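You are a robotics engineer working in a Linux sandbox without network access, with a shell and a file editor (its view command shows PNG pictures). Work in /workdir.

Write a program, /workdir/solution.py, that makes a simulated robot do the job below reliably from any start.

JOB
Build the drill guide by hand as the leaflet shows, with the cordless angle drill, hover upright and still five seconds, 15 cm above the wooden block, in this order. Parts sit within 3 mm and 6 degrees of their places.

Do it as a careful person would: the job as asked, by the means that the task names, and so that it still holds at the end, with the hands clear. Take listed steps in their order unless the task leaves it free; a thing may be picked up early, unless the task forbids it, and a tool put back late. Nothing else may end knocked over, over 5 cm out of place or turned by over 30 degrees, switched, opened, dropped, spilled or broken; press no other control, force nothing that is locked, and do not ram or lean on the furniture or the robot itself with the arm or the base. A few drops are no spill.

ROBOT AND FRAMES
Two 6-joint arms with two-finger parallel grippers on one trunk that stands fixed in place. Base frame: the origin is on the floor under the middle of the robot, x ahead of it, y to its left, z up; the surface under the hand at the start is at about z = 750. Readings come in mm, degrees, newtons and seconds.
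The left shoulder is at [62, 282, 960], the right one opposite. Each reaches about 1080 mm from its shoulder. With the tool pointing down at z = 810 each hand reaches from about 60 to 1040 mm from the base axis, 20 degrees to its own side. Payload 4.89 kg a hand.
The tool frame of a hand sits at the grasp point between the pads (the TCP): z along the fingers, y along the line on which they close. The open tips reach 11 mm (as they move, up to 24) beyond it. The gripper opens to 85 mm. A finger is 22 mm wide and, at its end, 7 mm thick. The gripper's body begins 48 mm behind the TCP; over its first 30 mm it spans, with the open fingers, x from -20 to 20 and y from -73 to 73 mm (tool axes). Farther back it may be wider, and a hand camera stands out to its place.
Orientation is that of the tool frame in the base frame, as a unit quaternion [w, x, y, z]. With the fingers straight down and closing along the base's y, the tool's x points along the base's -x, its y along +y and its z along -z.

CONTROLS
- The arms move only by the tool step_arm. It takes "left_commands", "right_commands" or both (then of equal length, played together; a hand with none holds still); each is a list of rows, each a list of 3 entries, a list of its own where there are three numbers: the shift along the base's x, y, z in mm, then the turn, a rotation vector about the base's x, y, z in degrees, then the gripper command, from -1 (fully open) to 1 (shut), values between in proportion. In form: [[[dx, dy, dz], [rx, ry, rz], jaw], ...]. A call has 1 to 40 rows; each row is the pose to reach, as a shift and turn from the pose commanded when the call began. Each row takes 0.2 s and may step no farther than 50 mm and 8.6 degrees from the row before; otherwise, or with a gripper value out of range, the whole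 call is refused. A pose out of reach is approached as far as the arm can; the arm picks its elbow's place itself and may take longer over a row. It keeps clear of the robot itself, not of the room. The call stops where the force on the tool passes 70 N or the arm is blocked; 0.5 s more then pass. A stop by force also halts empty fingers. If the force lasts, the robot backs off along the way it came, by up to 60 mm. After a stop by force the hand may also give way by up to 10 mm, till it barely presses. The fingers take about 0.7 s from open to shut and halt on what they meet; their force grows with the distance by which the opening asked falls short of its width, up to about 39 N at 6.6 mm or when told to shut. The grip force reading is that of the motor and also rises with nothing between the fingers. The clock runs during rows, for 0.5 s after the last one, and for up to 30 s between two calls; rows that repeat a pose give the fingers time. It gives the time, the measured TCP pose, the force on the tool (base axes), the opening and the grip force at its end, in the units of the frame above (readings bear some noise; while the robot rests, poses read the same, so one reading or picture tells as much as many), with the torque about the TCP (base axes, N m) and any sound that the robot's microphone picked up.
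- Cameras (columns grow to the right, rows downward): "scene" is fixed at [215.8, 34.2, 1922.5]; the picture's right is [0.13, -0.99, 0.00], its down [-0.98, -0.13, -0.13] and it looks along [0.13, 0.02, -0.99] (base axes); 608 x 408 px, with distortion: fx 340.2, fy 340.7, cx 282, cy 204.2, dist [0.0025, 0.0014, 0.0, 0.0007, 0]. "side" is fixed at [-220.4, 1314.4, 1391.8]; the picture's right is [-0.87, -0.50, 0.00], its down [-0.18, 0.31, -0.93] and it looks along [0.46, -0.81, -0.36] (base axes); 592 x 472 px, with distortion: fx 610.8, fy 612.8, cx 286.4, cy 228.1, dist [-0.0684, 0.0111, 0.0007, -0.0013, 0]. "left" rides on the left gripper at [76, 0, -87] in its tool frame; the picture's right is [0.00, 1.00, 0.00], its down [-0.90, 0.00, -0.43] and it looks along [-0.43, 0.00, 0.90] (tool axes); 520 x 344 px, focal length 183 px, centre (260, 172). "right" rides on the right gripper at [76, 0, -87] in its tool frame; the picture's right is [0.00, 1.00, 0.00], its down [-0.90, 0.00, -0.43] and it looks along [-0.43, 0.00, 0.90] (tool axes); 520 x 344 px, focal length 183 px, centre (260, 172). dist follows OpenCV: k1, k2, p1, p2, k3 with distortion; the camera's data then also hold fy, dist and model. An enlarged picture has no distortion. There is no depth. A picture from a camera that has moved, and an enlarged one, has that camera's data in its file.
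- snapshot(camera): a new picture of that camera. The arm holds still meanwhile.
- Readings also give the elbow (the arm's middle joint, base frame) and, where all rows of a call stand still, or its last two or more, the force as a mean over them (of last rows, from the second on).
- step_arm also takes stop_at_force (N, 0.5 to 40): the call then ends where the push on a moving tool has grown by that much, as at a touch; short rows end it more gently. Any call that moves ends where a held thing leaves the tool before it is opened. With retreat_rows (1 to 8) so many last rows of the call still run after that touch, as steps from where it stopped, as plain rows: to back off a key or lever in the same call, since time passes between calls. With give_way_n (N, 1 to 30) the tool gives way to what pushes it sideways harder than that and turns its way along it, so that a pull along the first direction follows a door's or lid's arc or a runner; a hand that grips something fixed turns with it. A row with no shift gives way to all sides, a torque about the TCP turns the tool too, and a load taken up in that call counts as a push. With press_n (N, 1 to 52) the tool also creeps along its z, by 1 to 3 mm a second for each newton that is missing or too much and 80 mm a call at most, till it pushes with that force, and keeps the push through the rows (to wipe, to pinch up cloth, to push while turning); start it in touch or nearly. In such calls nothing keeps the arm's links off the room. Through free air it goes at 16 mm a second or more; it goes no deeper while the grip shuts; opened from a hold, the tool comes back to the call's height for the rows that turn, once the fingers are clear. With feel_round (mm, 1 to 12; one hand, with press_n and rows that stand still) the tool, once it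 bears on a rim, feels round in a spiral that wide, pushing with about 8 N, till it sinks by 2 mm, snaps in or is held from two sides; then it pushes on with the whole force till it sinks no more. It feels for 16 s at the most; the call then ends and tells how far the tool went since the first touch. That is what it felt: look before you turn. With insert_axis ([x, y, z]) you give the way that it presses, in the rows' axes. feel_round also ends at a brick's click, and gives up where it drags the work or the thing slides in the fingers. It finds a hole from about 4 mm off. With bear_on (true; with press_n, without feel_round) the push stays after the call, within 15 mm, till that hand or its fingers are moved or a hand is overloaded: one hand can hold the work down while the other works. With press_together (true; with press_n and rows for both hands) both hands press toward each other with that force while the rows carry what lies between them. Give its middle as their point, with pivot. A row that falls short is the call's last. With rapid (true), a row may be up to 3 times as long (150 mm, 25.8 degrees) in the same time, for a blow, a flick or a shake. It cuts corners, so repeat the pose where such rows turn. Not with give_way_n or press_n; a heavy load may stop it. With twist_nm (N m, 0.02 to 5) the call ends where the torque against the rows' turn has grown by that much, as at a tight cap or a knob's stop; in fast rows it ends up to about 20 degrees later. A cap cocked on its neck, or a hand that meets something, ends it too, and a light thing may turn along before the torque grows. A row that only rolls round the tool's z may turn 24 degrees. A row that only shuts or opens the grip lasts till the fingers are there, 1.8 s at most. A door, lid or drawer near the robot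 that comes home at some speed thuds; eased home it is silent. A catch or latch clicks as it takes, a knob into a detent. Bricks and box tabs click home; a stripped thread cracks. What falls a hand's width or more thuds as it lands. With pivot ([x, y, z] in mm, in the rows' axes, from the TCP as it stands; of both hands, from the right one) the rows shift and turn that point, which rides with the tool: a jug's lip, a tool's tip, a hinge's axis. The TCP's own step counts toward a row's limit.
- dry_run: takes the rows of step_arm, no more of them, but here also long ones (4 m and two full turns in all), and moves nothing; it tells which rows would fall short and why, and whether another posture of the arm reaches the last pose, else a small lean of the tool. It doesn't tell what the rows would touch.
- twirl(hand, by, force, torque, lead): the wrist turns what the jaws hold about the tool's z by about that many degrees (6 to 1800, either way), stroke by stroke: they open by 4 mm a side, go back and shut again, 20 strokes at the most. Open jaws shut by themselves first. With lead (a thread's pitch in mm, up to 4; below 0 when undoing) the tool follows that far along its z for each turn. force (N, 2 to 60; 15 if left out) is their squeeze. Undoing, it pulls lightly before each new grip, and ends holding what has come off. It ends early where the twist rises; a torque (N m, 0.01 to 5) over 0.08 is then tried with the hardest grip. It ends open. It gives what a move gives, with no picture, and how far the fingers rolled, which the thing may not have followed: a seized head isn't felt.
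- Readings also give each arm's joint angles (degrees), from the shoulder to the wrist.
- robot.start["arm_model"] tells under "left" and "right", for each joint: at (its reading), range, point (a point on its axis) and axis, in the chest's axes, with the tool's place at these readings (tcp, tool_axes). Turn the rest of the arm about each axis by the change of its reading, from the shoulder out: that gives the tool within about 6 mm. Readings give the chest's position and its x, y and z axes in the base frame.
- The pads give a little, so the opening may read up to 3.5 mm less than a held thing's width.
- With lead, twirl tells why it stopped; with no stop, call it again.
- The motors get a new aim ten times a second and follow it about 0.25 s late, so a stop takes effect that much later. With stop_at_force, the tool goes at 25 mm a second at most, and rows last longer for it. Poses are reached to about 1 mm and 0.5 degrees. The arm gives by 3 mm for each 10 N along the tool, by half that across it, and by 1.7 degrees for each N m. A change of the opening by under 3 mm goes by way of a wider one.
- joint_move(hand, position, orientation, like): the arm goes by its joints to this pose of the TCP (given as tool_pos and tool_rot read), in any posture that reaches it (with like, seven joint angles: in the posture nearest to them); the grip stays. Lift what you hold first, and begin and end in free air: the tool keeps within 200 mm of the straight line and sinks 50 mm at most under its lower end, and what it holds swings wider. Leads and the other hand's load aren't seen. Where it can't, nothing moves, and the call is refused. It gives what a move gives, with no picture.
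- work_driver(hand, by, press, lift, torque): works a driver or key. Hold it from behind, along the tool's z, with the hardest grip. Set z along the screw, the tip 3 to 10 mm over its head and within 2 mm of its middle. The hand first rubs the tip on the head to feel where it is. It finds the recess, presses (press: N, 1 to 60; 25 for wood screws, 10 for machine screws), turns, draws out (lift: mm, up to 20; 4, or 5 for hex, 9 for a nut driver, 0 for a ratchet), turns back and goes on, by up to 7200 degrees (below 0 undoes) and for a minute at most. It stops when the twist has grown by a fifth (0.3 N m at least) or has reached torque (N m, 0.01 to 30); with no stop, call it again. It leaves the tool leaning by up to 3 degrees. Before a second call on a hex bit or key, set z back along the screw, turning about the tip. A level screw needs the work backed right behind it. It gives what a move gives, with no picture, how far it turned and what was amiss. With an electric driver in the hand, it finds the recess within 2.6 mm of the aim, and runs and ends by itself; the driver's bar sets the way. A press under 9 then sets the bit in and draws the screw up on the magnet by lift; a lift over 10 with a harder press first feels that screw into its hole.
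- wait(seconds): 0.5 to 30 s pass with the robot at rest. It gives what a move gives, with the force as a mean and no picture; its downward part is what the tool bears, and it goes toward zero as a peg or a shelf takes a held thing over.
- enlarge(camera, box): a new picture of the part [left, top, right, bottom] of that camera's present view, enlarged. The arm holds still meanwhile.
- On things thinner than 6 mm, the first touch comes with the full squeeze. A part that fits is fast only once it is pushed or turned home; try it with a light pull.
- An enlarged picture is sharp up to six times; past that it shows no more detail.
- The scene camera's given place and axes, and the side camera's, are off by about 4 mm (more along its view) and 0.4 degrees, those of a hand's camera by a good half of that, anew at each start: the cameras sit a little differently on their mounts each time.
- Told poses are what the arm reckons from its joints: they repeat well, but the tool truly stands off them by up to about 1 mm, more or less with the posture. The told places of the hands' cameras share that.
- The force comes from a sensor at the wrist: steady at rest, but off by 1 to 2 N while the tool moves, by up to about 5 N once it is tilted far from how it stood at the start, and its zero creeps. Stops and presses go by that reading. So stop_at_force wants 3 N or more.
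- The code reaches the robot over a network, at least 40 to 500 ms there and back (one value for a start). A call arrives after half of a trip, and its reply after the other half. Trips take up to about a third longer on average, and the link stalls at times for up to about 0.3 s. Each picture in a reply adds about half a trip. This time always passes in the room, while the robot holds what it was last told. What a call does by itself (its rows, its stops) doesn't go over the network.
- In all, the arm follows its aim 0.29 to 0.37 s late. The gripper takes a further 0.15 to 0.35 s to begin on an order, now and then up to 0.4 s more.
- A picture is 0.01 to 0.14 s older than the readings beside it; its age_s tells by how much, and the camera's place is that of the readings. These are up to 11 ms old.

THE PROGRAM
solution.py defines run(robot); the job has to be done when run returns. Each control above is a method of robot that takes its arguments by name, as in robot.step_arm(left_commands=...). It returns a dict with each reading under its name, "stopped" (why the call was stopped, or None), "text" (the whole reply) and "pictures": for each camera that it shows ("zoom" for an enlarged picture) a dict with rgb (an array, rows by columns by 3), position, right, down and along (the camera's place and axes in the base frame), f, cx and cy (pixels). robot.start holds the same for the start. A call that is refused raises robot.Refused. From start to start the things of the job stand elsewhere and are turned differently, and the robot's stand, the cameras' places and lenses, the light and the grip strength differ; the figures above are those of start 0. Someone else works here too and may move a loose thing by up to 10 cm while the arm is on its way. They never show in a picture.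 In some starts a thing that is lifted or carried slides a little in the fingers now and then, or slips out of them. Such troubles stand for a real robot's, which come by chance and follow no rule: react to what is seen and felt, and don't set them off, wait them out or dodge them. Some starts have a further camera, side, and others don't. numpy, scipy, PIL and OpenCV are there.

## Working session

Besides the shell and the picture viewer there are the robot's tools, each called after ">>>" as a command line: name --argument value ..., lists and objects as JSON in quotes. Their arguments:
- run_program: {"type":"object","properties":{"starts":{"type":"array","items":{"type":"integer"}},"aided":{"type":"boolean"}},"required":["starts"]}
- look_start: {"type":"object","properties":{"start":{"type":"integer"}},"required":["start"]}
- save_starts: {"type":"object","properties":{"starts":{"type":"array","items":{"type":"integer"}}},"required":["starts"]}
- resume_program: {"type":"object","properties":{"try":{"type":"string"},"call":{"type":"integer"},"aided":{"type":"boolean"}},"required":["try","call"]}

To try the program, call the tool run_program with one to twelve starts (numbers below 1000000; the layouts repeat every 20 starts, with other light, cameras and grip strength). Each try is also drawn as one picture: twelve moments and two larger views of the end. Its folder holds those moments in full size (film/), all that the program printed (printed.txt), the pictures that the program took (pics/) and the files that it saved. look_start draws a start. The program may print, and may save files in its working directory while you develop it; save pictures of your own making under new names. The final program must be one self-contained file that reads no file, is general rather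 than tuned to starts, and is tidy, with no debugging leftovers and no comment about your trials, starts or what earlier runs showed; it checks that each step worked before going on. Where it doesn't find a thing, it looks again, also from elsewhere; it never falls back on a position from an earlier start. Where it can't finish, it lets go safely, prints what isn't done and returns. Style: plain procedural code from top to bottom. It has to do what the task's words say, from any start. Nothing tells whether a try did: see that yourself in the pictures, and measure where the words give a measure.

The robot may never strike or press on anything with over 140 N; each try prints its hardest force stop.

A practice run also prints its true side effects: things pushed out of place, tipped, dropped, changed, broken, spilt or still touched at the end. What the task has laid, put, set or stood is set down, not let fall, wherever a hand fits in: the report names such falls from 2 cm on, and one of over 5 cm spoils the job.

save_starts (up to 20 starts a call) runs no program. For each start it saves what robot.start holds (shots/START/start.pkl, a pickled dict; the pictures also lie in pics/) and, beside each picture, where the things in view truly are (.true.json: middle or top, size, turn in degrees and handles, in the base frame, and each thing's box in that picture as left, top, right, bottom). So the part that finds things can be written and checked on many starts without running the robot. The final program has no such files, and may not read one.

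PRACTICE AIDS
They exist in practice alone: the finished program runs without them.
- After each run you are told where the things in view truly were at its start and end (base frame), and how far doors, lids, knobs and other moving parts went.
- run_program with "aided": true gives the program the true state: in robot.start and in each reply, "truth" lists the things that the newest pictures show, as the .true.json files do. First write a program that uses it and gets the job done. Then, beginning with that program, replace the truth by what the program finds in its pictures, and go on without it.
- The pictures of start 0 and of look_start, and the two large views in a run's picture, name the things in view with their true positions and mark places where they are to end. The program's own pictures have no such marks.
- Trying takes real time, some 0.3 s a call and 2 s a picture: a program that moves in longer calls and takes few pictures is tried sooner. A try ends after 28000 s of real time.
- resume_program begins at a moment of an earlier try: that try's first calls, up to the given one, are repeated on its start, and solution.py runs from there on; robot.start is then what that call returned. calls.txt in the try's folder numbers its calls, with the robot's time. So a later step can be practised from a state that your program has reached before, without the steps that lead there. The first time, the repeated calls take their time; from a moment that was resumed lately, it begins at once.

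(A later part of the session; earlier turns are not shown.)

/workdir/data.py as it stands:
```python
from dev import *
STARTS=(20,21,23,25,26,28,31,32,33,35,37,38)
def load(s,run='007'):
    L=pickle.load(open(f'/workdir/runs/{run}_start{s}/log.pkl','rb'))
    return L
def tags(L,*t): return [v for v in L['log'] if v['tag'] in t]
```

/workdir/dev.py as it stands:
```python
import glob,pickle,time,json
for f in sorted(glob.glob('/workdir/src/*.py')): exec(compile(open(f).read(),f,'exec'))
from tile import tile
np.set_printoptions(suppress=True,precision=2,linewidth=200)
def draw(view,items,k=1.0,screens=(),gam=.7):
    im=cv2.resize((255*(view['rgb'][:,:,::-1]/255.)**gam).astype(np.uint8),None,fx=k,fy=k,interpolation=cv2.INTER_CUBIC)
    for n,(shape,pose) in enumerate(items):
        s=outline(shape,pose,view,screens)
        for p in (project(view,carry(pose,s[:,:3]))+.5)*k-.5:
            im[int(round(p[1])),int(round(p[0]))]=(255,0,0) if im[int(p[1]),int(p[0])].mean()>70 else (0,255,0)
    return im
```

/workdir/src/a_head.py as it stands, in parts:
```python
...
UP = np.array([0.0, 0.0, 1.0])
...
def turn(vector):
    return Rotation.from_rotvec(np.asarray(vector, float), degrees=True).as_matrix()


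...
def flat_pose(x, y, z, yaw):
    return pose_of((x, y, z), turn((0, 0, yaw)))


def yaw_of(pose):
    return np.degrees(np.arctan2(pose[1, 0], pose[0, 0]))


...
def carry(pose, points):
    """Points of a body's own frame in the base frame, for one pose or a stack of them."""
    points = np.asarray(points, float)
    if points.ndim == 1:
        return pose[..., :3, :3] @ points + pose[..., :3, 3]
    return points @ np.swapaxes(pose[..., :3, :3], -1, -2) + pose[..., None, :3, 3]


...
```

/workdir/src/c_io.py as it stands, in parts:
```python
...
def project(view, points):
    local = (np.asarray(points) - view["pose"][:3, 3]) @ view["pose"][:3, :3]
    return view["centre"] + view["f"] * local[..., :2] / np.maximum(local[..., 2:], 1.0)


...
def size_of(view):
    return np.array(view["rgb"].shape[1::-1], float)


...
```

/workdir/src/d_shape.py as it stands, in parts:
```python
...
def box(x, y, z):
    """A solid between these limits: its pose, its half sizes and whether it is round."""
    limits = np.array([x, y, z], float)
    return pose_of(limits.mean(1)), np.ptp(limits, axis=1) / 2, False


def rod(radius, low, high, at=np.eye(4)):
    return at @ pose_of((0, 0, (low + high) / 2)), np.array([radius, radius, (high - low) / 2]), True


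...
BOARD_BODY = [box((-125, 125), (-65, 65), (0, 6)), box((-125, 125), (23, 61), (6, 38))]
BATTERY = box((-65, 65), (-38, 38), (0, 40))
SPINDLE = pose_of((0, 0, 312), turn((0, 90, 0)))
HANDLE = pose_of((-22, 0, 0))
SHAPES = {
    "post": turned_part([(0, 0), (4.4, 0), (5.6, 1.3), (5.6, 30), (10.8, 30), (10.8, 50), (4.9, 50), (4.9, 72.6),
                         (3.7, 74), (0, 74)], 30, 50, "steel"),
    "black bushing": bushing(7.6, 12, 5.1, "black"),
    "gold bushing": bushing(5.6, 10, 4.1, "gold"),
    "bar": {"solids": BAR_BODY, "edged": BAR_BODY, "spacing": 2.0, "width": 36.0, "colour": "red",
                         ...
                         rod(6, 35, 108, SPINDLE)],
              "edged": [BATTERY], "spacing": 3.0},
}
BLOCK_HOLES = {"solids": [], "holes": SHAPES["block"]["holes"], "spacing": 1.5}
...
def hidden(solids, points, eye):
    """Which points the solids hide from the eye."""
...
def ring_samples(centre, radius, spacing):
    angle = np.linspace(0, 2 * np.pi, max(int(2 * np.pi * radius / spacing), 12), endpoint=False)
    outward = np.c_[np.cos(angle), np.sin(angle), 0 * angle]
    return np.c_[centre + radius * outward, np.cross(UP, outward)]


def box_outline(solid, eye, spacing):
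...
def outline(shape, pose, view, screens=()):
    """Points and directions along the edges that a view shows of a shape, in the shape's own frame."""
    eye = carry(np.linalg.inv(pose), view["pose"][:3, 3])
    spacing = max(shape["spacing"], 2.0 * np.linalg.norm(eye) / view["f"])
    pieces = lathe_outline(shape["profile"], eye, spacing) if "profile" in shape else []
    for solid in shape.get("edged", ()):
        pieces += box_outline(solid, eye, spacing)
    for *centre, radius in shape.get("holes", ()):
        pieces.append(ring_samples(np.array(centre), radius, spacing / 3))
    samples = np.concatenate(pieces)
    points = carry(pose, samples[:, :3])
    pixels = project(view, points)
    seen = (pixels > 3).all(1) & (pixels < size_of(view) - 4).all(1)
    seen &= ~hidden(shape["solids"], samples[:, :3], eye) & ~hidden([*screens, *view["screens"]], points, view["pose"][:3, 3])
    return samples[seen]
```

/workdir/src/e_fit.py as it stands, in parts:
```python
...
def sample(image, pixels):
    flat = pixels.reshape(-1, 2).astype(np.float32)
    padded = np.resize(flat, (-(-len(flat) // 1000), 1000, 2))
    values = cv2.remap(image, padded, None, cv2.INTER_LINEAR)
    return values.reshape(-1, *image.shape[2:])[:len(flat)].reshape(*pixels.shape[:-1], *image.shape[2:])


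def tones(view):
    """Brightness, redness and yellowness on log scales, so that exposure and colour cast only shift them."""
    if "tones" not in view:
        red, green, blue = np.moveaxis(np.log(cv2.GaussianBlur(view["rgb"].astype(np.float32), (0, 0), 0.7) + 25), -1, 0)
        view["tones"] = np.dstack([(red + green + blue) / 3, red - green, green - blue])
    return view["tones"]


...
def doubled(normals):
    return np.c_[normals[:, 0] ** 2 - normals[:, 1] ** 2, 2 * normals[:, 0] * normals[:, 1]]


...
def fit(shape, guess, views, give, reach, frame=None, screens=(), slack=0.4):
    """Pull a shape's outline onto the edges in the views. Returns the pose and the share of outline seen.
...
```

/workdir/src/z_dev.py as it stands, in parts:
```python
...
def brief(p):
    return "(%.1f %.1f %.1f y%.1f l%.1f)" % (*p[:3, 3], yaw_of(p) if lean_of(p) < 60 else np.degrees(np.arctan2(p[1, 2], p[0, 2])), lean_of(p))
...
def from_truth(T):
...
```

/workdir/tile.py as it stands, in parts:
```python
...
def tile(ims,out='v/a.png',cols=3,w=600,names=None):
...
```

View /workdir/v/a.png

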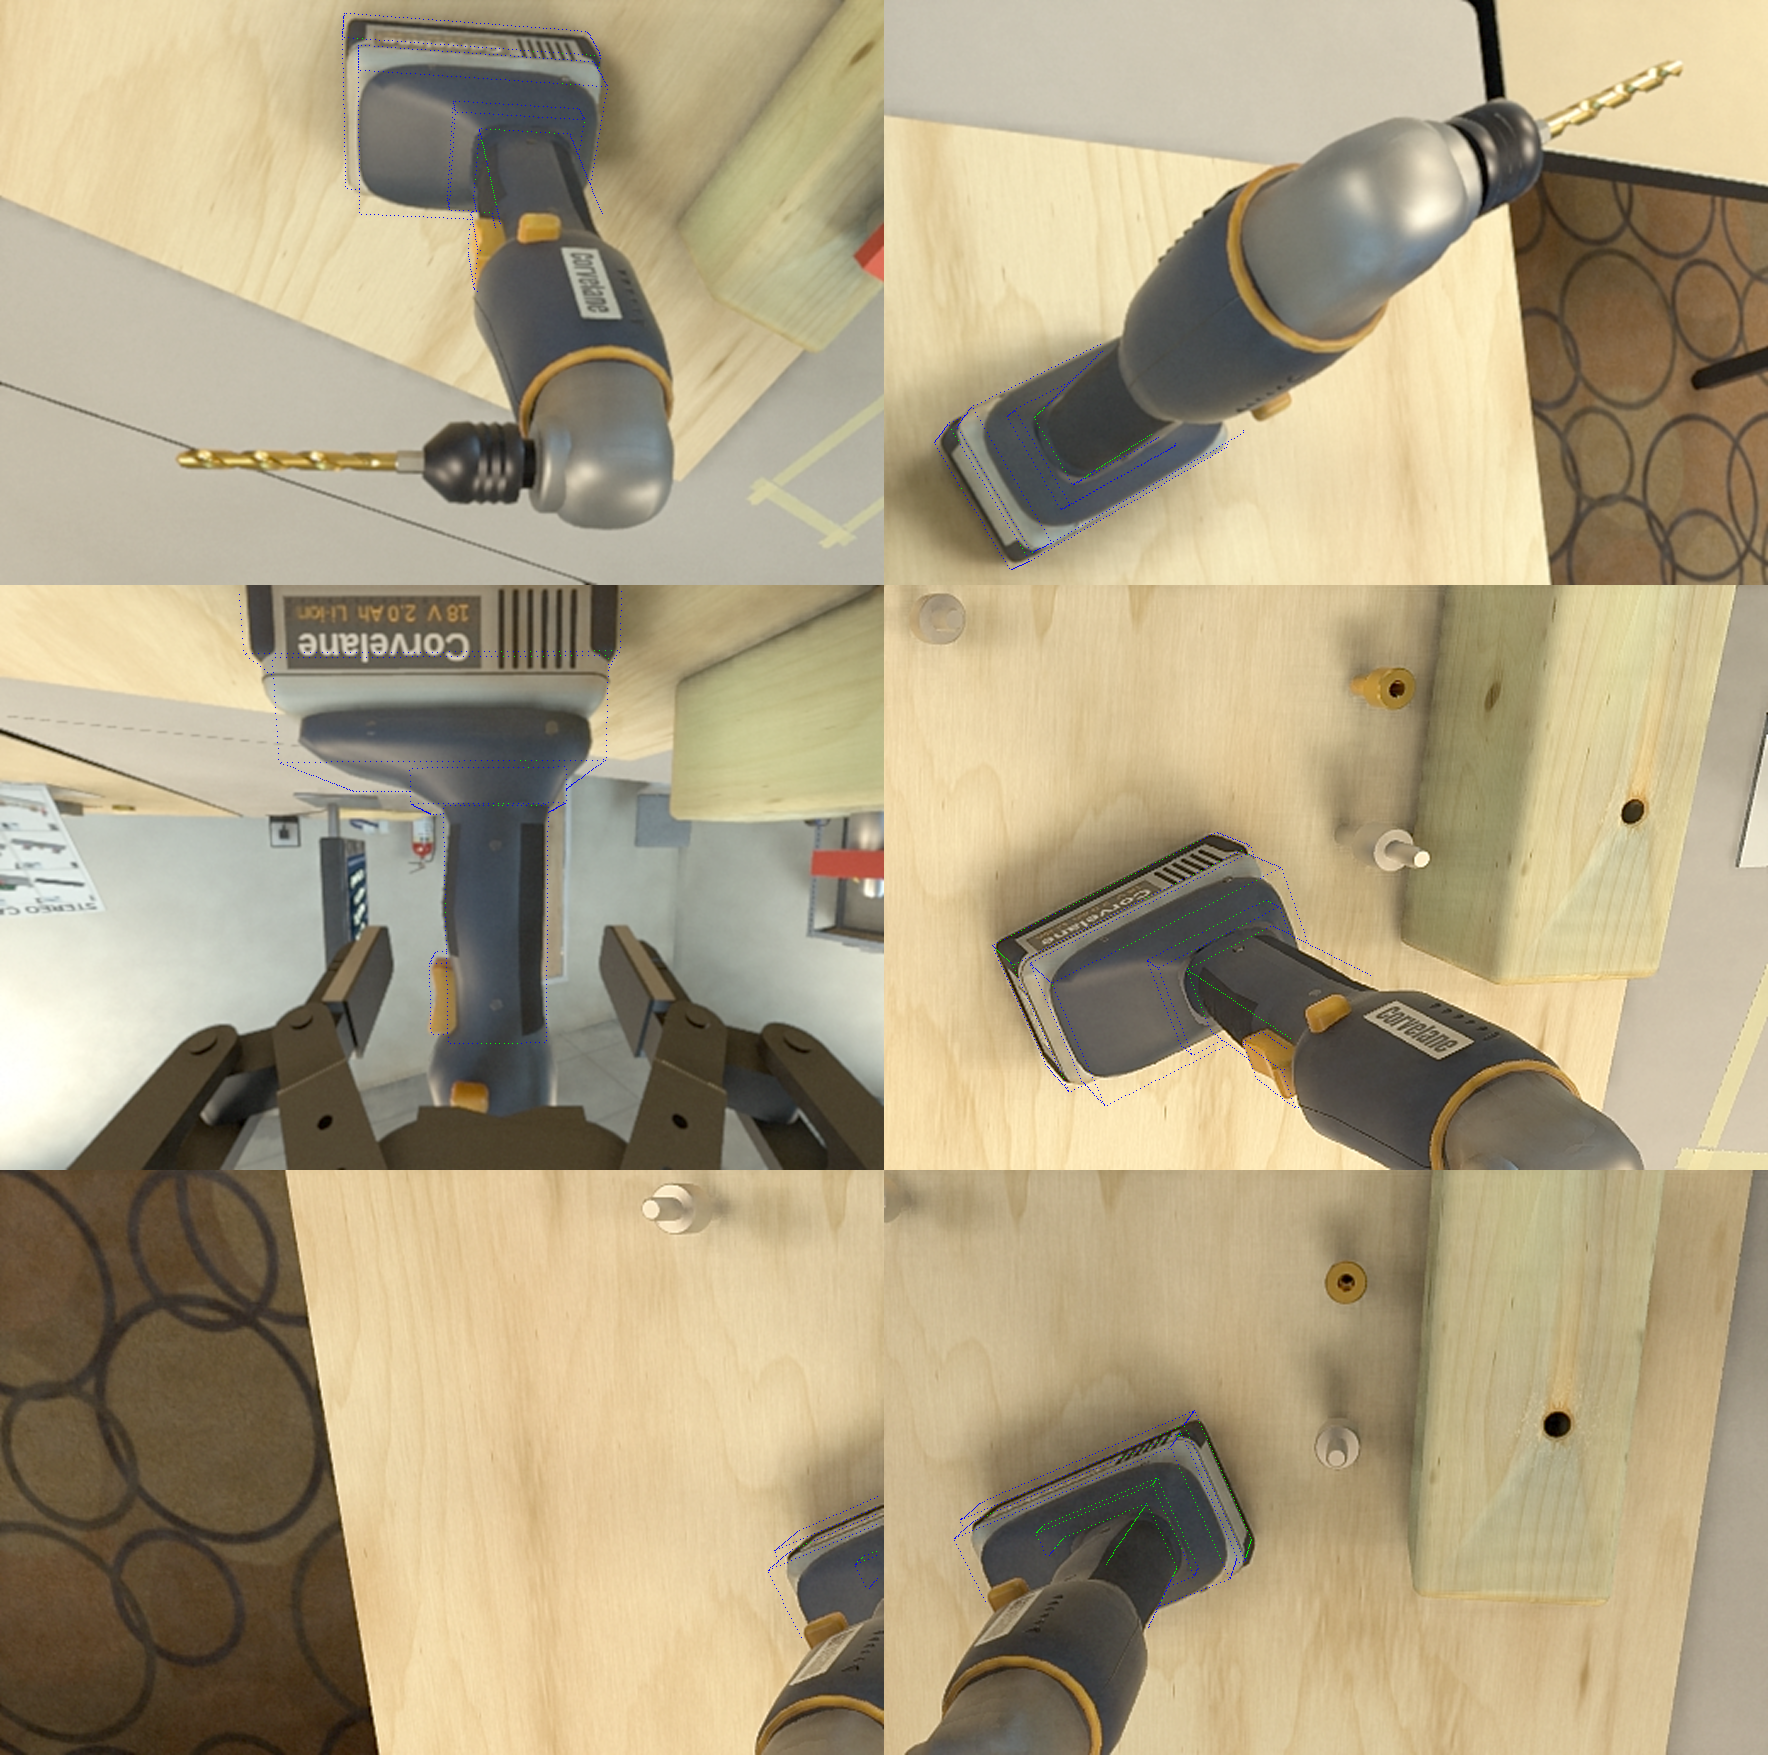

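```bash
cd /workdir && cat > t5.py <<'E'
from data import *
sets=[]
L=load(10,'006')
V=tags(L,'loose drill')
for v in V: v.setdefault('screens',[])
d=[t for t in V[0]['things'] if t['kind']=='drill'][0]['pose']
sets.append((V,d))
for s in STARTS:
    L=load(s); sets.append((tags(L,'tile'),[t for t in from_truth(L['first_truth']) if t['kind']=='drill'][0]['pose']))
occ=[box((-56,50),(-30,30),(40,66)),box((-42,-2),(-15,15),(66,195)),rod(24,195,283,HANDLE),rod(20,283,328,HANDLE)]
def trial(name,sh,give):
    R=[]
    for V,d in sets:
        p,sc=fit(sh,d,V,give,3,slack=1)
        q=np.linalg.inv(d)@p
        if sc>0: R.append(np.r_[q[:3,3],yaw_of(q),sc])
    R=np.array(R); print(name,'cal',R[0],'med',np.median(R,0),'sd',R.std(0),len(R))
for a,b,lo,h in ((65,38,0,40),(63,37,0,40),(62,36,0,40),(63,37,2,36),(63,37,2,44),(63,38,2,38),(64,38,2,38),(63,36,2,38),(64,37,3,38)):
    bt=box((-a,a),(-b,b),(lo,h))
    trial((a,b,lo,h),{'solids':occ+[bt],'edged':[bt],'spacing':3},(3,3,.1,.1,.1,3))
for r in (24,26,28,30):
    trial(r,{'solids':occ,'holes':[(-24,0,288,r)],'spacing':5},(3,3,3,.01,.01,.01))
for r in (2.5,3.2):
    trial(r,{'solids':occ,'edged':[box((35,105),(-r,r),(312,312.1))],'spacing':2},(.01,3,3,.01,.01,.01))
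E
python3 t5.py
```

```text
(65, 38, 0, 40) cal [ 0.68  1.52  0.   -0.15  0.57] med [-0.27  0.28  0.    0.05  0.48] sd [0.94 0.78 0.   0.21 0.1 ] 13
(63, 37, 0, 40) cal [-0.22  0.93  0.   -0.16  0.51] med [0.23 0.31 0.   0.07 0.5 ] sd [0.86 0.56 0.01 0.45 0.06] 13
(62, 36, 0, 40) cal [ 0.86 -0.24 -0.   -0.11  0.49] med [-0.33  0.04  0.    0.01  0.46] sd [0.84 0.76 0.01 0.53 0.05] 13
(63, 37, 2, 36) cal [-0.59  0.53 -0.   -0.07  0.43] med [-0.05  0.36  0.   -0.02  0.51] sd [0.99 0.74 0.01 0.24 0.05] 13
(63, 37, 2, 44) cal [-0.82  0.94  0.    0.16  0.56] med [0.11 0.37 0.   0.16 0.5 ] sd [1.03 0.78 0.01 0.36 0.05] 13
(63, 38, 2, 38) cal [-0.07  1.52  0.    0.17  0.58] med [0.1  0.36 0.01 0.09 0.5 ] sd [0.96 0.91 0.01 0.15 0.07] 13
(64, 38, 2, 38) cal [-0.6   1.57  0.    0.04  0.54] med [-0.24  0.34  0.    0.08  0.5 ] sd [0.76 0.9  0.01 0.15 0.08] 13
(63, 36, 2, 38) cal [-0.41 -0.42 -0.    0.04  0.44] med [ 0.13 -0.04  0.    0.06  0.47] sd [0.96 0.73 0.01 0.16 0.06] 13
(64, 37, 3, 38) cal [-0.76  0.58  0.   -0.03  0.47] med [-0.33  0.38  0.   -0.02  0.52] sd [0.8  0.66 0.   0.21 0.06] 13
24 cal [ 0.43  0.69 -0.64 -0.    0.77] med [ 0.11 -0.21 -1.2   0.    0.73] sd [0.47 1.09 1.68 0.   0.12] 12
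26 cal [-0.13  0.05 -0.68 -0.    0.85] med [ 0.33 -0.07 -0.67  0.    0.72] sd [0.81 1.03 2.02 0.   0.12] 12
28 cal [ 0.56  1.51  0.2  -0.    0.41] med [ 0.83  0.82 -0.19 -0.    0.55] sd [0.89 0.89 1.85 0.   0.14] 12
30 cal [ 0.48  2.29  2.39 -0.    0.29] med [ 0.81  0.76  0.33 -0.    0.31] sd [1.32 1.06 1.34 0.   0.12] 12
2.5 cal [ 0.   -0.62  0.3  -0.    0.46] med [ 0.   -0.26  0.47 -0.    0.44] sd [0.   0.57 1.21 0.   0.07] 5
3.2 cal [-0.    0.21 -0.05 -0.    0.46] med [ 0.    0.21  0.7  -0.    0.46] sd [0.   0.4  0.59 0.   0.05] 5
```

```bash
cd /workdir && python3 - <<'E'
import re
s=open('src/d_shape.py').read()
s=s.replace('BATTERY = box((-65, 65), (-38, 38), (0, 40))','SHEET_BODY = [box((-318.5, 318.5), (-323.5, 323.5), (-12, 0))]\nBATTERY = box((-64, 64), (-37.5, 37.5), (0, 40))')
s=s.replace('''              "edged": [BATTERY], "spacing": 3.0},
}''','''              "core": [BATTERY, box((-56, 50), (-30, 30), (40, 66)), box((-42, -2), (-15, 15), (66, 195)),
                       rod(24, 195, 283, HANDLE), rod(20, 283, 328, HANDLE)],
              "edged": [BATTERY, box((35, 105), (-3, 3), (312.2, 312.4))], "holes": [(-24, 0, 287.5, 25)],
              "spacing": 4.0},
    "sheet": {"solids": SHEET_BODY, "edged": SHEET_BODY, "spacing": 10.0},
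}''')
s=s.replace('''    seen &= ~hidden(shape["solids"], samples[:, :3], eye) & ~hidden([*screens, *view["screens"]], points, view["pose"][:3, 3])
''','''    seen &= ~hidden(shape.get("core", shape["solids"]), samples[:, :3], eye)
    seen &= ~hidden([*screens, *view["screens"]], points, view["pose"][:3, 3])
''')
open('src/d_shape.py','w').write(s)
E
cat > t6.py <<'E'
from data import *
CELL=2.5
GROUND=np.dstack([*np.mgrid[100:1200:CELL,-700:700:CELL],np.zeros((440,560))])
def laid_flat(view,image,height):
    pixels=project(view,GROUND+height*UP)
    inside=((pixels>0)&(pixels<size_of(view)-1)).all(-1)
    return np.where(inside[...,None],sample(image,pixels),np.nan)
def level_edges(views,height):
    field=0
    for view in views:
        dx,dy=np.gradient(laid_flat(view,tones(view),height)*(1,2,2),axis=(0,1))
        power=(dx*dx+dy*dy).sum(-1,keepdims=True)+0.025**2
        field+=np.nan_to_num(np.dstack([(dx*dx-dy*dy).sum(-1),(2*dx*dy).sum(-1)])/power)/len(views)
    return (field-cv2.GaussianBlur(field,(0,0),5)).astype(np.float32)
def level_matches(shape,views,height,count=4):
    face=shape['edged'][0]; top=face[0][2,3]+face[1][2]
    pieces=box_outline(face,face[0][:3,3]+1000*UP,CELL)
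    pieces+=[ring_samples(np.array(c),r,CELL/3) for *c,r in shape.get('holes',()) if c[2]==top]
    samples=np.concatenate(pieces); half=int(np.linalg.norm(samples[:,:2],axis=1).max()/CELL)+2
    field=cv2.GaussianBlur(level_edges(views,height+top),(0,0),0.5+half/100)
    found=[]
    yaws=np.arange(0,360,2.0 if half>50 else 5)
    for yaw in yaws:
        spin=turn((0,0,yaw)).T; kernel=np.zeros((2*half+1,2*half+1,2),np.float32)
        cells=np.round((samples[:,:3]@spin)[:,:2]/CELL).astype(int)+half
        np.add.at(kernel,tuple(cells.T),-doubled(samples[:,3:]@spin)/len(samples))
        merit=sum(cv2.filter2D(field[...,i],-1,kernel[...,i],borderType=cv2.BORDER_CONSTANT) for i in (0,1))
        found.append((merit.max(),*GROUND.reshape(-1,3)[merit.argmax(),:2],height,yaw))
    found=np.array(found)
    found=found[found[:,0]==ndimage.maximum_filter(found[:,0],7,mode='wrap')]
    return [(f[0],flat_pose(*f[1:])) for f in found[np.argsort(-found[:,0])[:count]]]
if __name__=='__main__':
  for s in STARTS:
    L=load(s); V=tags(L,'wide'); T=from_truth(L['first_truth'])
    for kind,h in (('sheet',762),('block',851),('board',762),('drill',762)):
        t=time.time(); M=level_matches(SHAPES[kind],V,h); t=time.time()-t
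        R=[fit(SHAPES[kind],p,V,(5,5,2,.01,.01,3),6,slack=2.5) for m,p in M]
        print(s,kind,'%.1fs'%t,' '.join('%s %.2f/%.2f'%(brief(p)[:-6],m[0],sc) for m,(p,sc) in list(zip(M,R))[:3]),'| T',[brief(t['pose'])[:-6] for t in T if t['kind']==kind])
E
python3 t6.py
```

```text
20 sheet 4.7s (582.2 -5.5 764.6 y89.9 0.16/0.67 (582.2 -5.5 764.6 y-90.1 0.16/0.67 (592.9 -13.3 757.2 y179.8 0.13/0.39 | T []
20 block 2.9s (577.4 219.0 845.3 y-0.1 0.26/0.63 (541.0 196.9 845.1 y179.9 0.23/0.58 (355.6 -104.7 851.6 y-91.1 0.10/0.17 | T ['(574.3 219.0 851.0 y0.0']
20 board 3.7s (382.5 -59.6 762.8 y89.9 0.25/0.24 (381.8 -59.4 765.2 y-90.3 0.25/0.42 (774.8 -263.1 762.1 y179.7 0.18/0.11 | T []
20 drill 1.2s (383.8 31.0 762.0 y175.4 0.20/0.15 (383.8 31.5 760.0 y-4.9 0.20/0.18 (366.4 -67.6 761.2 y-90.0 0.16/0.13 | T ['(729.1 9.7 762.0 y-65.0']
21 sheet 4.8s (581.8 45.5 759.8 y90.1 0.19/0.83 (581.8 45.5 759.8 y-89.9 0.19/0.83 (575.6 49.8 764.0 y-179.9 0.15/0.72 | T []
21 block 2.8s (576.4 271.6 844.1 y0.1 0.21/0.56 (540.1 249.3 844.4 y-179.9 0.18/0.51 (409.8 134.4 851.0 y88.2 0.11/0.19 | T ['(574.3 269.0 851.0 y0.0']
21 board 3.6s (385.6 -9.4 761.4 y90.1 0.29/0.29 (384.9 -9.2 763.0 y-90.2 0.29/0.49 (383.8 -210.2 761.6 y179.9 0.20/0.24 | T ['(385.0 -10.0 762.0 y-90.0']
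21 drill 1.2s (364.1 59.6 760.9 y78.7 0.18/0.15 (365.5 59.4 760.8 y-101.9 0.18/0.16 (734.7 59.9 762.5 y-66.1 0.18/0.35 | T ['(729.1 59.7 762.0 y-65.0']
23 sheet 4.7s (580.0 -162.7 762.5 y89.9 0.22/0.80 (580.0 -162.7 762.5 y-90.1 0.22/0.80 (588.4 -163.8 752.3 y179.9 0.18/0.56 | T []
23 block 2.7s (574.2 69.5 843.4 y0.1 0.28/0.62 (537.7 47.3 843.2 y-179.9 0.23/0.59 (411.0 210.6 851.7 y89.7 0.11/0.22 | T ['(574.3 69.0 851.0 y0.0']
23 board 3.5s (382.3 -210.4 762.1 y90.0 0.31/0.23 (381.4 -210.5 764.2 y-90.2 0.31/0.44 (380.8 -410.4 760.3 y-0.0 0.22/0.20 | T []
23 drill 1.2s (377.7 -294.3 760.9 y-0.7 0.20/0.19 (377.7 -294.3 761.7 y179.2 0.20/0.19 (407.5 -270.7 760.2 y90.4 0.20/0.09 | T ['(729.1 -140.3 762.0 y-65.0']
25 sheet 5.1s (687.9 -61.8 761.2 y44.9 0.16/0.75 (687.9 -61.8 761.2 y-135.1 0.16/0.75 (688.7 -55.4 767.9 y135.0 0.14/0.69 | T []
25 block 2.9s (847.3 100.6 843.1 y-45.0 0.22/0.66 (806.2 110.8 842.6 y135.0 0.20/0.63 (518.5 230.8 853.5 y44.9 0.08/0.19 | T ['(843.7 101.8 851.0 y-45.0']
25 board 3.5s (511.6 35.7 763.8 y44.8 0.32/0.27 (509.3 38.9 763.7 y-135.2 0.32/0.51 (406.0 -139.5 762.2 y-45.0 0.22/0.23 | T ['(513.0 39.0 762.0 y-135.0']
25 drill 1.2s (813.3 -156.4 763.6 y68.3 0.19/0.37 (812.9 -157.8 763.5 y-112.8 0.19/0.39 (448.0 -19.5 760.5 y-46.7 0.16/0.22 | T ['(805.1 -155.3 762.0 y-110.0']
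26 sheet 4.7s (581.1 38.1 760.6 y89.9 0.21/0.83 (581.1 38.1 760.6 y-90.1 0.21/0.83 (576.8 36.7 762.6 y179.9 0.14/0.57 | T []
26 block 2.7s (689.5 228.8 842.8 y-166.9 0.23/0.59 (720.2 258.7 842.6 y13.1 0.18/0.56 (310.3 70.4 848.2 y-90.2 0.09/0.20 | T ['(685.6 231.2 851.0 y-167.0']
26 board 3.5s (383.8 -14.1 761.3 y89.9 0.27/0.29 (383.2 -13.9 763.5 y-90.1 0.27/0.49 (776.0 -215.2 759.3 y0.1 0.21/0.18 | T ['(385.0 -10.0 762.0 y-90.0']
26 drill 1.2s (734.5 55.1 762.8 y115.1 0.21/0.28 (730.2 57.6 764.3 y-62.7 0.21/0.50 (383.2 -109.6 761.4 y-0.1 0.18/0.22 | T ['(729.1 59.7 762.0 y-65.0']
28 sheet 5.4s (531.5 -111.6 759.7 y90.0 0.21/0.83 (531.5 -111.6 759.7 y-90.0 0.21/0.83 (536.4 -103.0 761.2 y-180.0 0.16/0.53 | T []
28 block 3.0s (526.4 117.2 845.5 y0.0 0.29/0.64 (490.0 95.0 845.5 y-180.0 0.25/0.59 (390.5 -46.2 849.7 y-90.0 0.10/0.21 | T ['(524.3 119.0 851.0 y0.0']
28 board 3.8s (335.4 -160.3 762.1 y89.9 0.30/0.27 (334.7 -160.1 763.3 y-90.0 0.30/0.50 (431.2 -355.4 763.7 y179.8 0.20/0.17 | T ['(335.0 -160.0 762.0 y-90.0']
28 drill 1.3s (360.1 -216.9 761.3 y90.1 0.24/0.20 (359.4 -218.6 762.7 y-90.0 0.24/0.18 (332.8 -58.2 762.8 y-179.4 0.19/0.27 | T ['(679.1 -90.3 762.0 y-65.0']
31 sheet 5.4s (533.7 -160.5 760.0 y90.1 0.21/0.83 (533.7 -160.5 760.0 y-89.9 0.21/0.83 (546.0 -162.3 750.5 y-180.0 0.16/0.73 | T []
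31 block 3.0s (526.9 68.9 842.9 y0.3 0.26/0.63 (490.8 46.7 842.6 y-179.7 0.22/0.58 (368.7 208.9 851.2 y89.8 0.09/0.19 | T ['(524.3 69.0 851.0 y0.0']
31 board 3.8s (338.2 -209.8 762.4 y90.0 0.26/0.23 (336.1 -209.9 761.9 y-90.0 0.26/0.46 (412.4 -407.8 761.4 y0.2 0.19/0.17 | T []
31 drill 1.3s (681.7 -136.9 764.7 y114.7 0.19/0.28 (681.9 -138.0 756.9 y-64.1 0.19/0.48 (388.7 -268.4 764.1 y-89.8 0.16/0.14 | T ['(679.1 -139.3 762.0 y-65.0']
32 sheet 5.4s (580.4 -7.4 760.8 y89.8 0.21/0.81 (580.4 -7.4 760.8 y-90.2 0.21/0.81 (573.3 0.8 763.3 y179.8 0.15/0.71 | T []
32 block 3.0s (576.5 223.0 845.2 y-0.3 0.33/0.64 (539.9 201.5 843.3 y179.7 0.28/0.60 (433.0 57.6 850.5 y-90.6 0.10/0.21 | T ['(574.3 219.0 851.0 y0.0']
32 board 3.5s (383.4 -56.7 762.2 y89.8 0.31/0.30 (382.5 -56.8 764.4 y-90.3 0.31/0.51 (381.2 -256.0 760.4 y-0.1 0.22/0.23 | T []
32 drill 1.2s (408.6 -116.5 762.4 y89.9 0.22/0.13 (410.2 -117.1 760.7 y-90.3 0.22/0.13 (382.6 37.1 764.1 y180.0 0.20/0.20 | T ['(729.1 10.7 762.0 y-65.0']
33 sheet 3.8s (531.4 39.3 761.9 y90.0 0.18/0.77 (531.4 39.3 761.9 y-90.0 0.18/0.77 (538.9 40.4 754.0 y179.8 0.16/0.65 | T []
33 block 2.8s (429.4 199.1 843.2 y177.8 0.23/0.57 (466.8 219.7 843.0 y-2.2 0.21/0.56 (383.5 5.8 850.2 y-94.2 0.08/0.13 | T ['(436.3 196.6 851.0 y178.0']
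33 board 3.6s (334.7 -9.5 762.5 y90.5 0.24/0.27 (335.5 -9.8 763.6 y-89.8 0.24/0.35 (719.7 -210.3 759.4 y0.2 0.17/0.18 | T ['(335.0 -10.0 762.0 y-90.0']
33 drill 1.2s (332.0 84.9 761.1 y179.6 0.18/0.25 (332.7 82.9 762.8 y-0.0 0.18/0.19 (677.9 70.2 760.6 y115.1 0.16/0.23 | T ['(679.1 59.7 762.0 y-65.0']
35 sheet 4.0s (580.8 -61.4 761.5 y89.8 0.23/0.89 (580.8 -61.4 761.5 y-90.2 0.23/0.89 (586.5 -59.1 751.2 y179.9 0.17/0.49 | T []
35 block 2.8s (569.5 96.7 844.8 y-175.2 0.26/0.65 (604.1 122.0 844.0 y4.8 0.20/0.61 (286.9 23.1 851.4 y89.9 0.10/0.25 | T ['(567.7 97.4 851.0 y-175.0']
35 board 3.7s (383.1 -109.7 761.0 y90.0 0.32/0.28 (382.4 -110.1 764.0 y-90.1 0.32/0.48 (773.9 191.5 761.1 y-0.4 0.21/0.18 | T ['(385.0 -110.0 762.0 y-90.0']
35 drill 1.2s (408.8 -170.0 762.3 y90.5 0.21/0.16 (409.2 -167.7 760.8 y-89.5 0.21/0.16 (379.2 -197.3 759.6 y-0.4 0.20/0.24 | T ['(729.1 -40.3 762.0 y-65.0']
37 sheet 3.8s (580.5 41.1 759.2 y90.0 0.18/0.74 (580.5 41.1 759.2 y-90.0 0.18/0.74 (589.7 46.8 757.3 y180.0 0.12/0.40 | T []
37 block 2.8s (575.1 271.7 847.2 y-0.0 0.18/0.51 (538.5 249.5 847.5 y180.0 0.17/0.47 (431.4 102.7 852.0 y-90.3 0.10/0.20 | T ['(574.3 269.0 851.0 y0.0']
37 board 3.5s (383.3 -9.2 762.3 y90.0 0.23/0.27 (382.5 -9.5 764.4 y-90.1 0.23/0.46 (380.6 -207.2 763.1 y0.0 0.22/0.24 | T ['(385.0 -10.0 762.0 y-90.0']
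37 drill 1.2s (381.9 -99.2 760.9 y0.3 0.24/0.18 (379.7 -98.6 762.8 y179.6 0.23/0.15 (407.7 -66.8 761.8 y89.9 0.21/0.13 | T ['(729.1 60.7 762.0 y-65.0']
38 sheet 3.9s (536.9 -3.6 759.1 y90.2 0.23/0.81 (536.9 -3.6 759.1 y-89.8 0.23/0.81 (547.5 -6.7 751.2 y-180.0 0.16/0.60 | T []
38 block 2.8s (592.2 161.5 843.5 y1.2 0.23/0.53 (556.2 138.7 843.3 y-178.8 0.18/0.49 (248.7 67.8 848.7 y90.0 0.11/0.28 | T ['(587.1 161.3 851.0 y1.0']
38 board 3.6s (337.2 -59.7 761.9 y90.5 0.24/0.24 (337.2 -60.3 761.7 y-89.7 0.24/0.45 (726.5 -258.6 762.2 y-179.9 0.23/0.14 | T []
38 drill 1.1s (362.2 -119.6 760.3 y89.9 0.20/0.17 (362.9 -120.3 762.8 y-90.0 0.20/0.18 (336.9 -148.7 763.8 y-0.3 0.20/0.25 | T ['(679.1 10.7 762.0 y-65.0']
```

```bash
cd /workdir && cat > t7.py <<'E'
from t6 import *
import collections
S=collections.defaultdict(list); ims=[]
for s in STARTS:
    L=load(s); V=tags(L,'wide'); T=from_truth(L['first_truth'])
    sh=[t for t in L['first_truth'] if 'plywood' in t['name']][0]
    for v in V:
        f=laid_flat(v,tones(v),762)
        m=np.linalg.norm(GROUND[...,:2]-sh['centre'][:2],axis=-1)<300
        wood=np.nanmedian(f[m],0); S['wood'].append(wood)
        for t in T:
            k=t['kind']
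            if t['t'].get('tilt',0)>45 : p=np.array(t['t']['centre'])
            else: p=carry(t['pose'],{'post':(0,0,42),'black bushing':(0,0,27),'gold bushing':(0,0,27),'bar':(19,0,0),'block':(0,0,0),'board':(0,-10,6),'drill':(20,0,50)}[k])
            px=project(v,p)
            if (px>2).all() and (px<size_of(v)-3).all(): S[k].append(sample(cv2.GaussianBlur(tones(v),(0,0),1.5),px[None])[0]-wood)
        if s in (26,33,37):
            d=tones(v)-wood
            ims.append(np.hstack([np.clip(128+d[...,i]*k,0,255).astype(np.uint8)[:,80:440] for i,k in ((1,500),(2,300))]))
for k,a in S.items(): print(k,len(a),*np.percentile(a,(0,10,50,90,100),axis=0))
tile(ims,cols=3,w=640)
E
python3 t7.py
```

```text
Traceback (most recent call last):
  File "/workdir/t7.py", line 6, in <module>
    sh=[t for t in L['first_truth'] if 'plywood' in t['name']][0]
       ~~~~~~~~~~~~~~~~~~~~~~~~~~~~~~~~~~~~~~~~~~~~~~~~~~~~~~~^^^
IndexError: list index out of range
```

View /workdir/v/a.png

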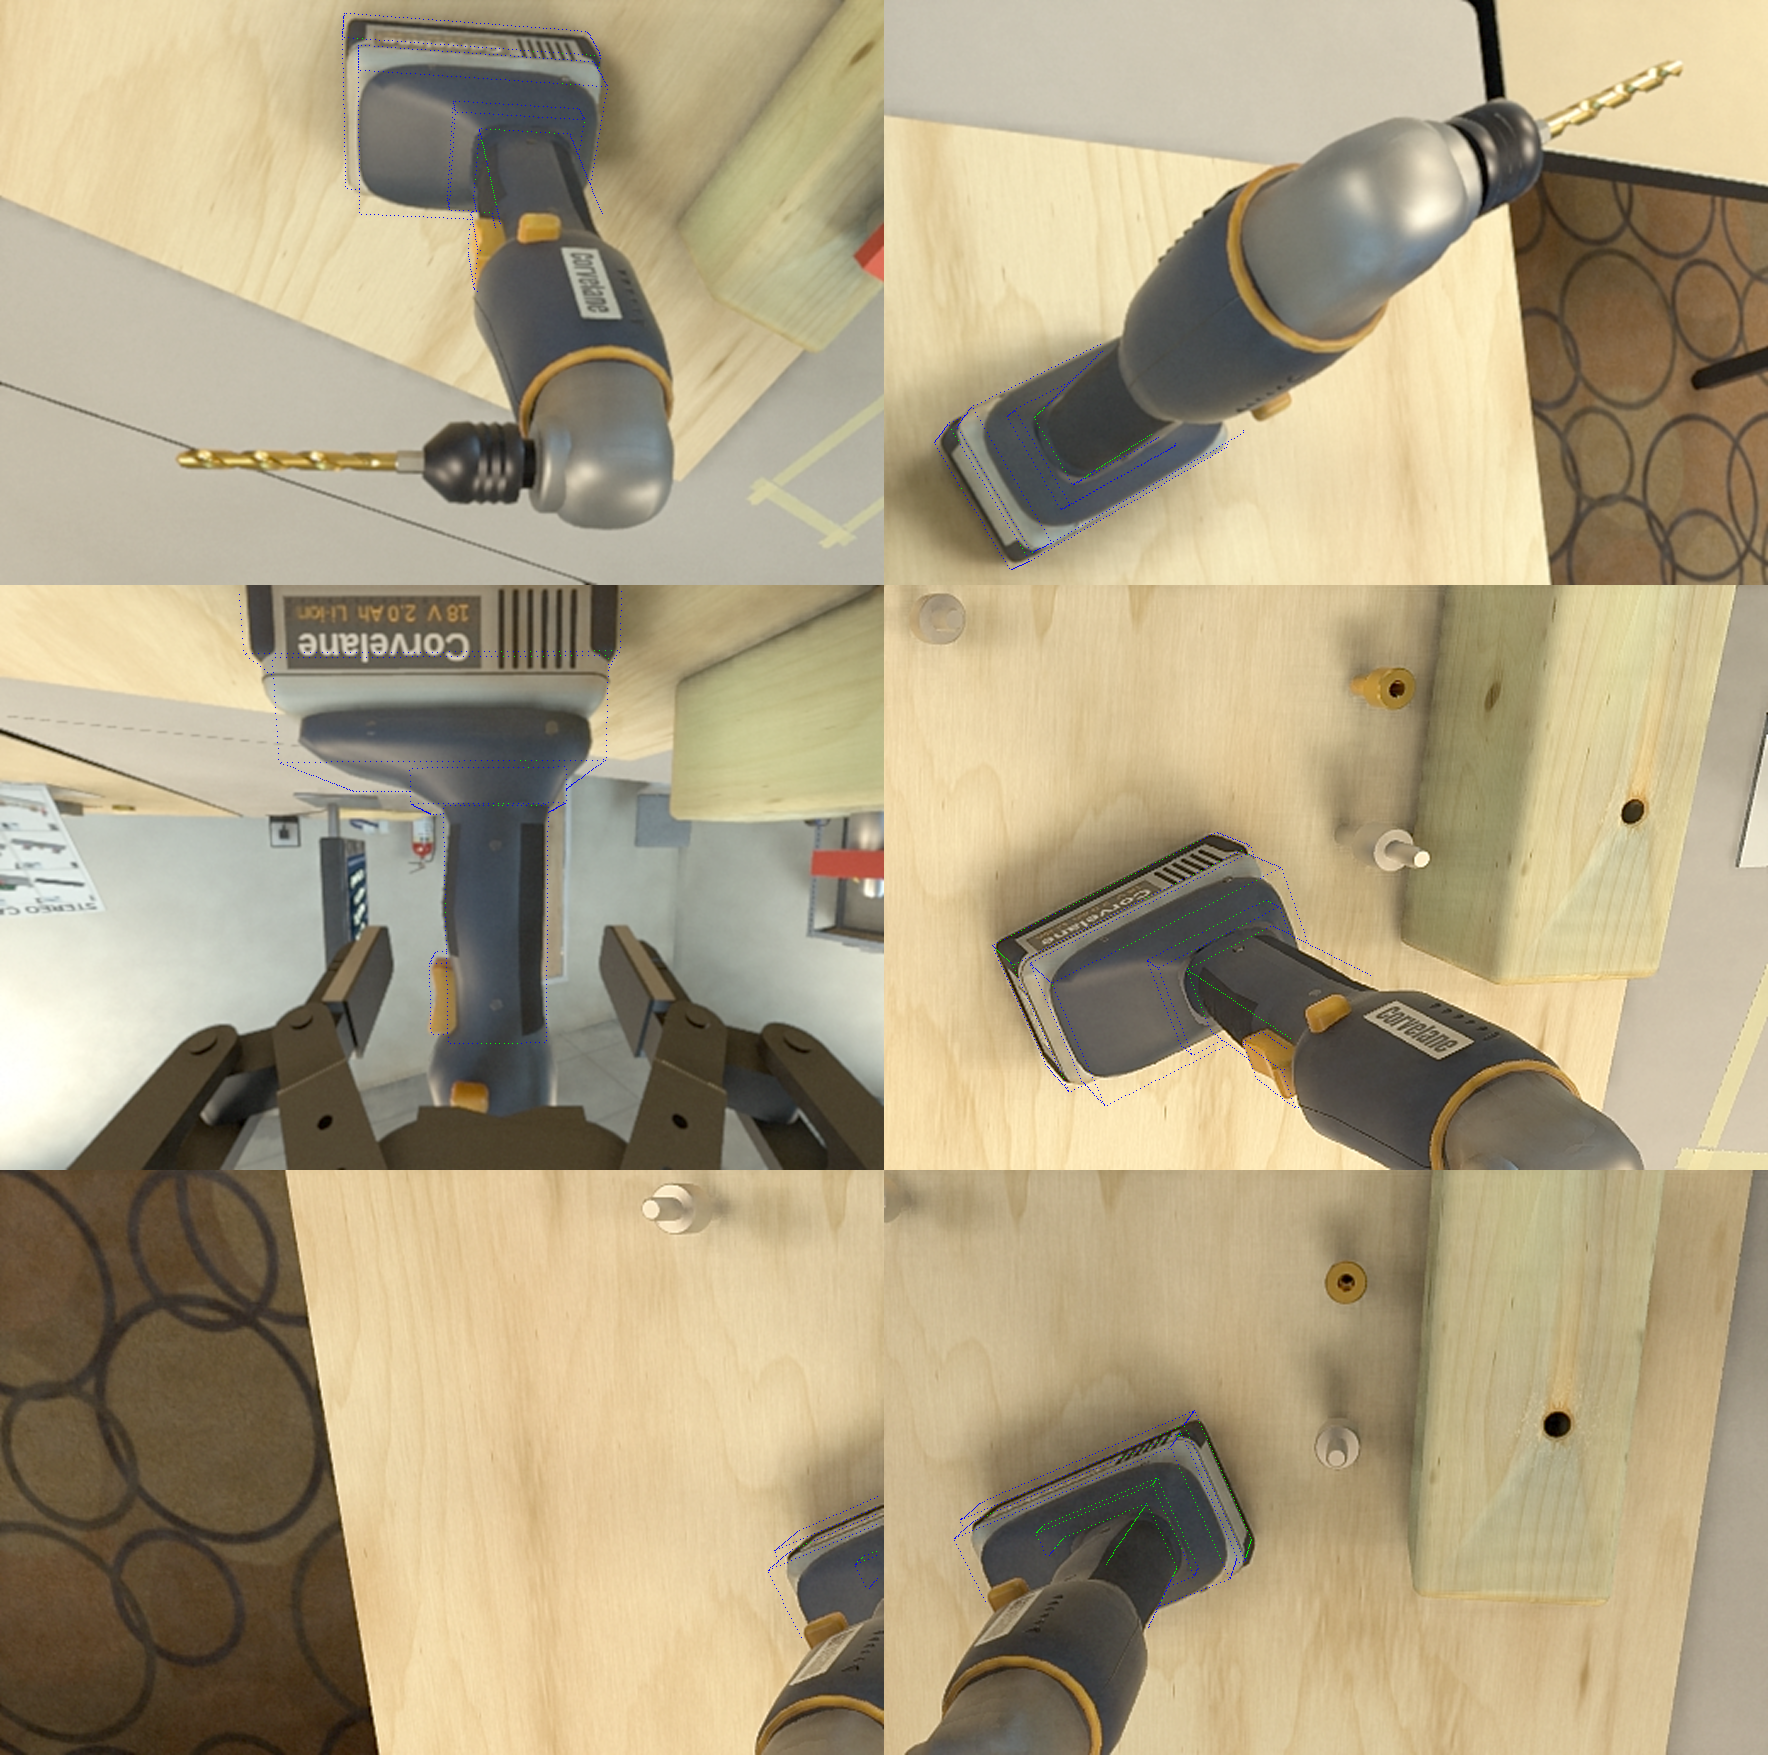

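```bash
cd /workdir && sed -i "s/    sh=\[t for t in L.*/    sh={'centre':[t for t in T if t['kind']=='drill'][0]['pose'][:3,3]-(147,20,0)}/" t7.py && python3 t7.py
```

```text
wood 48 [4.84 0.05 0.24] [4.95 0.09 0.25] [5.07 0.11 0.28] [5.25 0.14 0.32] [5.39 0.16 0.36]
post 96 [-0.52 -0.06 -0.19] [-0.3  -0.05 -0.14] [-0.17 -0.03 -0.1 ] [ 0.02 -0.02 -0.07] [ 0.22 -0.   -0.04]
bar 44 [-0.96  0.65 -0.21] [-0.85  0.7  -0.14] [-0.66  0.74 -0.1 ] [-0.46  0.77 -0.07] [-0.34  0.78 -0.04]
gold bushing 96 [-0.84 -0.08 -0.14] [-0.66 -0.02  0.08] [-0.39  0.13  0.35] [0.08 0.16 0.45] [0.37 0.2  0.55]
black bushing 48 [-1.58 -0.08 -0.24] [-1.35 -0.07 -0.22] [-1.11 -0.04 -0.18] [-0.61 -0.02 -0.14] [-0.43 -0.01 -0.08]
drill 48 [-1.31 -0.18 -0.38] [-1.1  -0.16 -0.34] [-0.77 -0.1  -0.26] [-0.65 -0.08 -0.22] [-0.56 -0.05 -0.15]
block 48 [-0.07 -0.09 -0.  ] [-0.06 -0.08  0.  ] [ 0.   -0.06  0.02] [ 0.06 -0.05  0.03] [ 0.08 -0.02  0.06]
board 28 [-0.97  0.06 -0.07] [-0.86  0.08 -0.06] [-0.71  0.11 -0.02] [-0.55  0.14  0.01] [-0.4   0.36  0.02]
```

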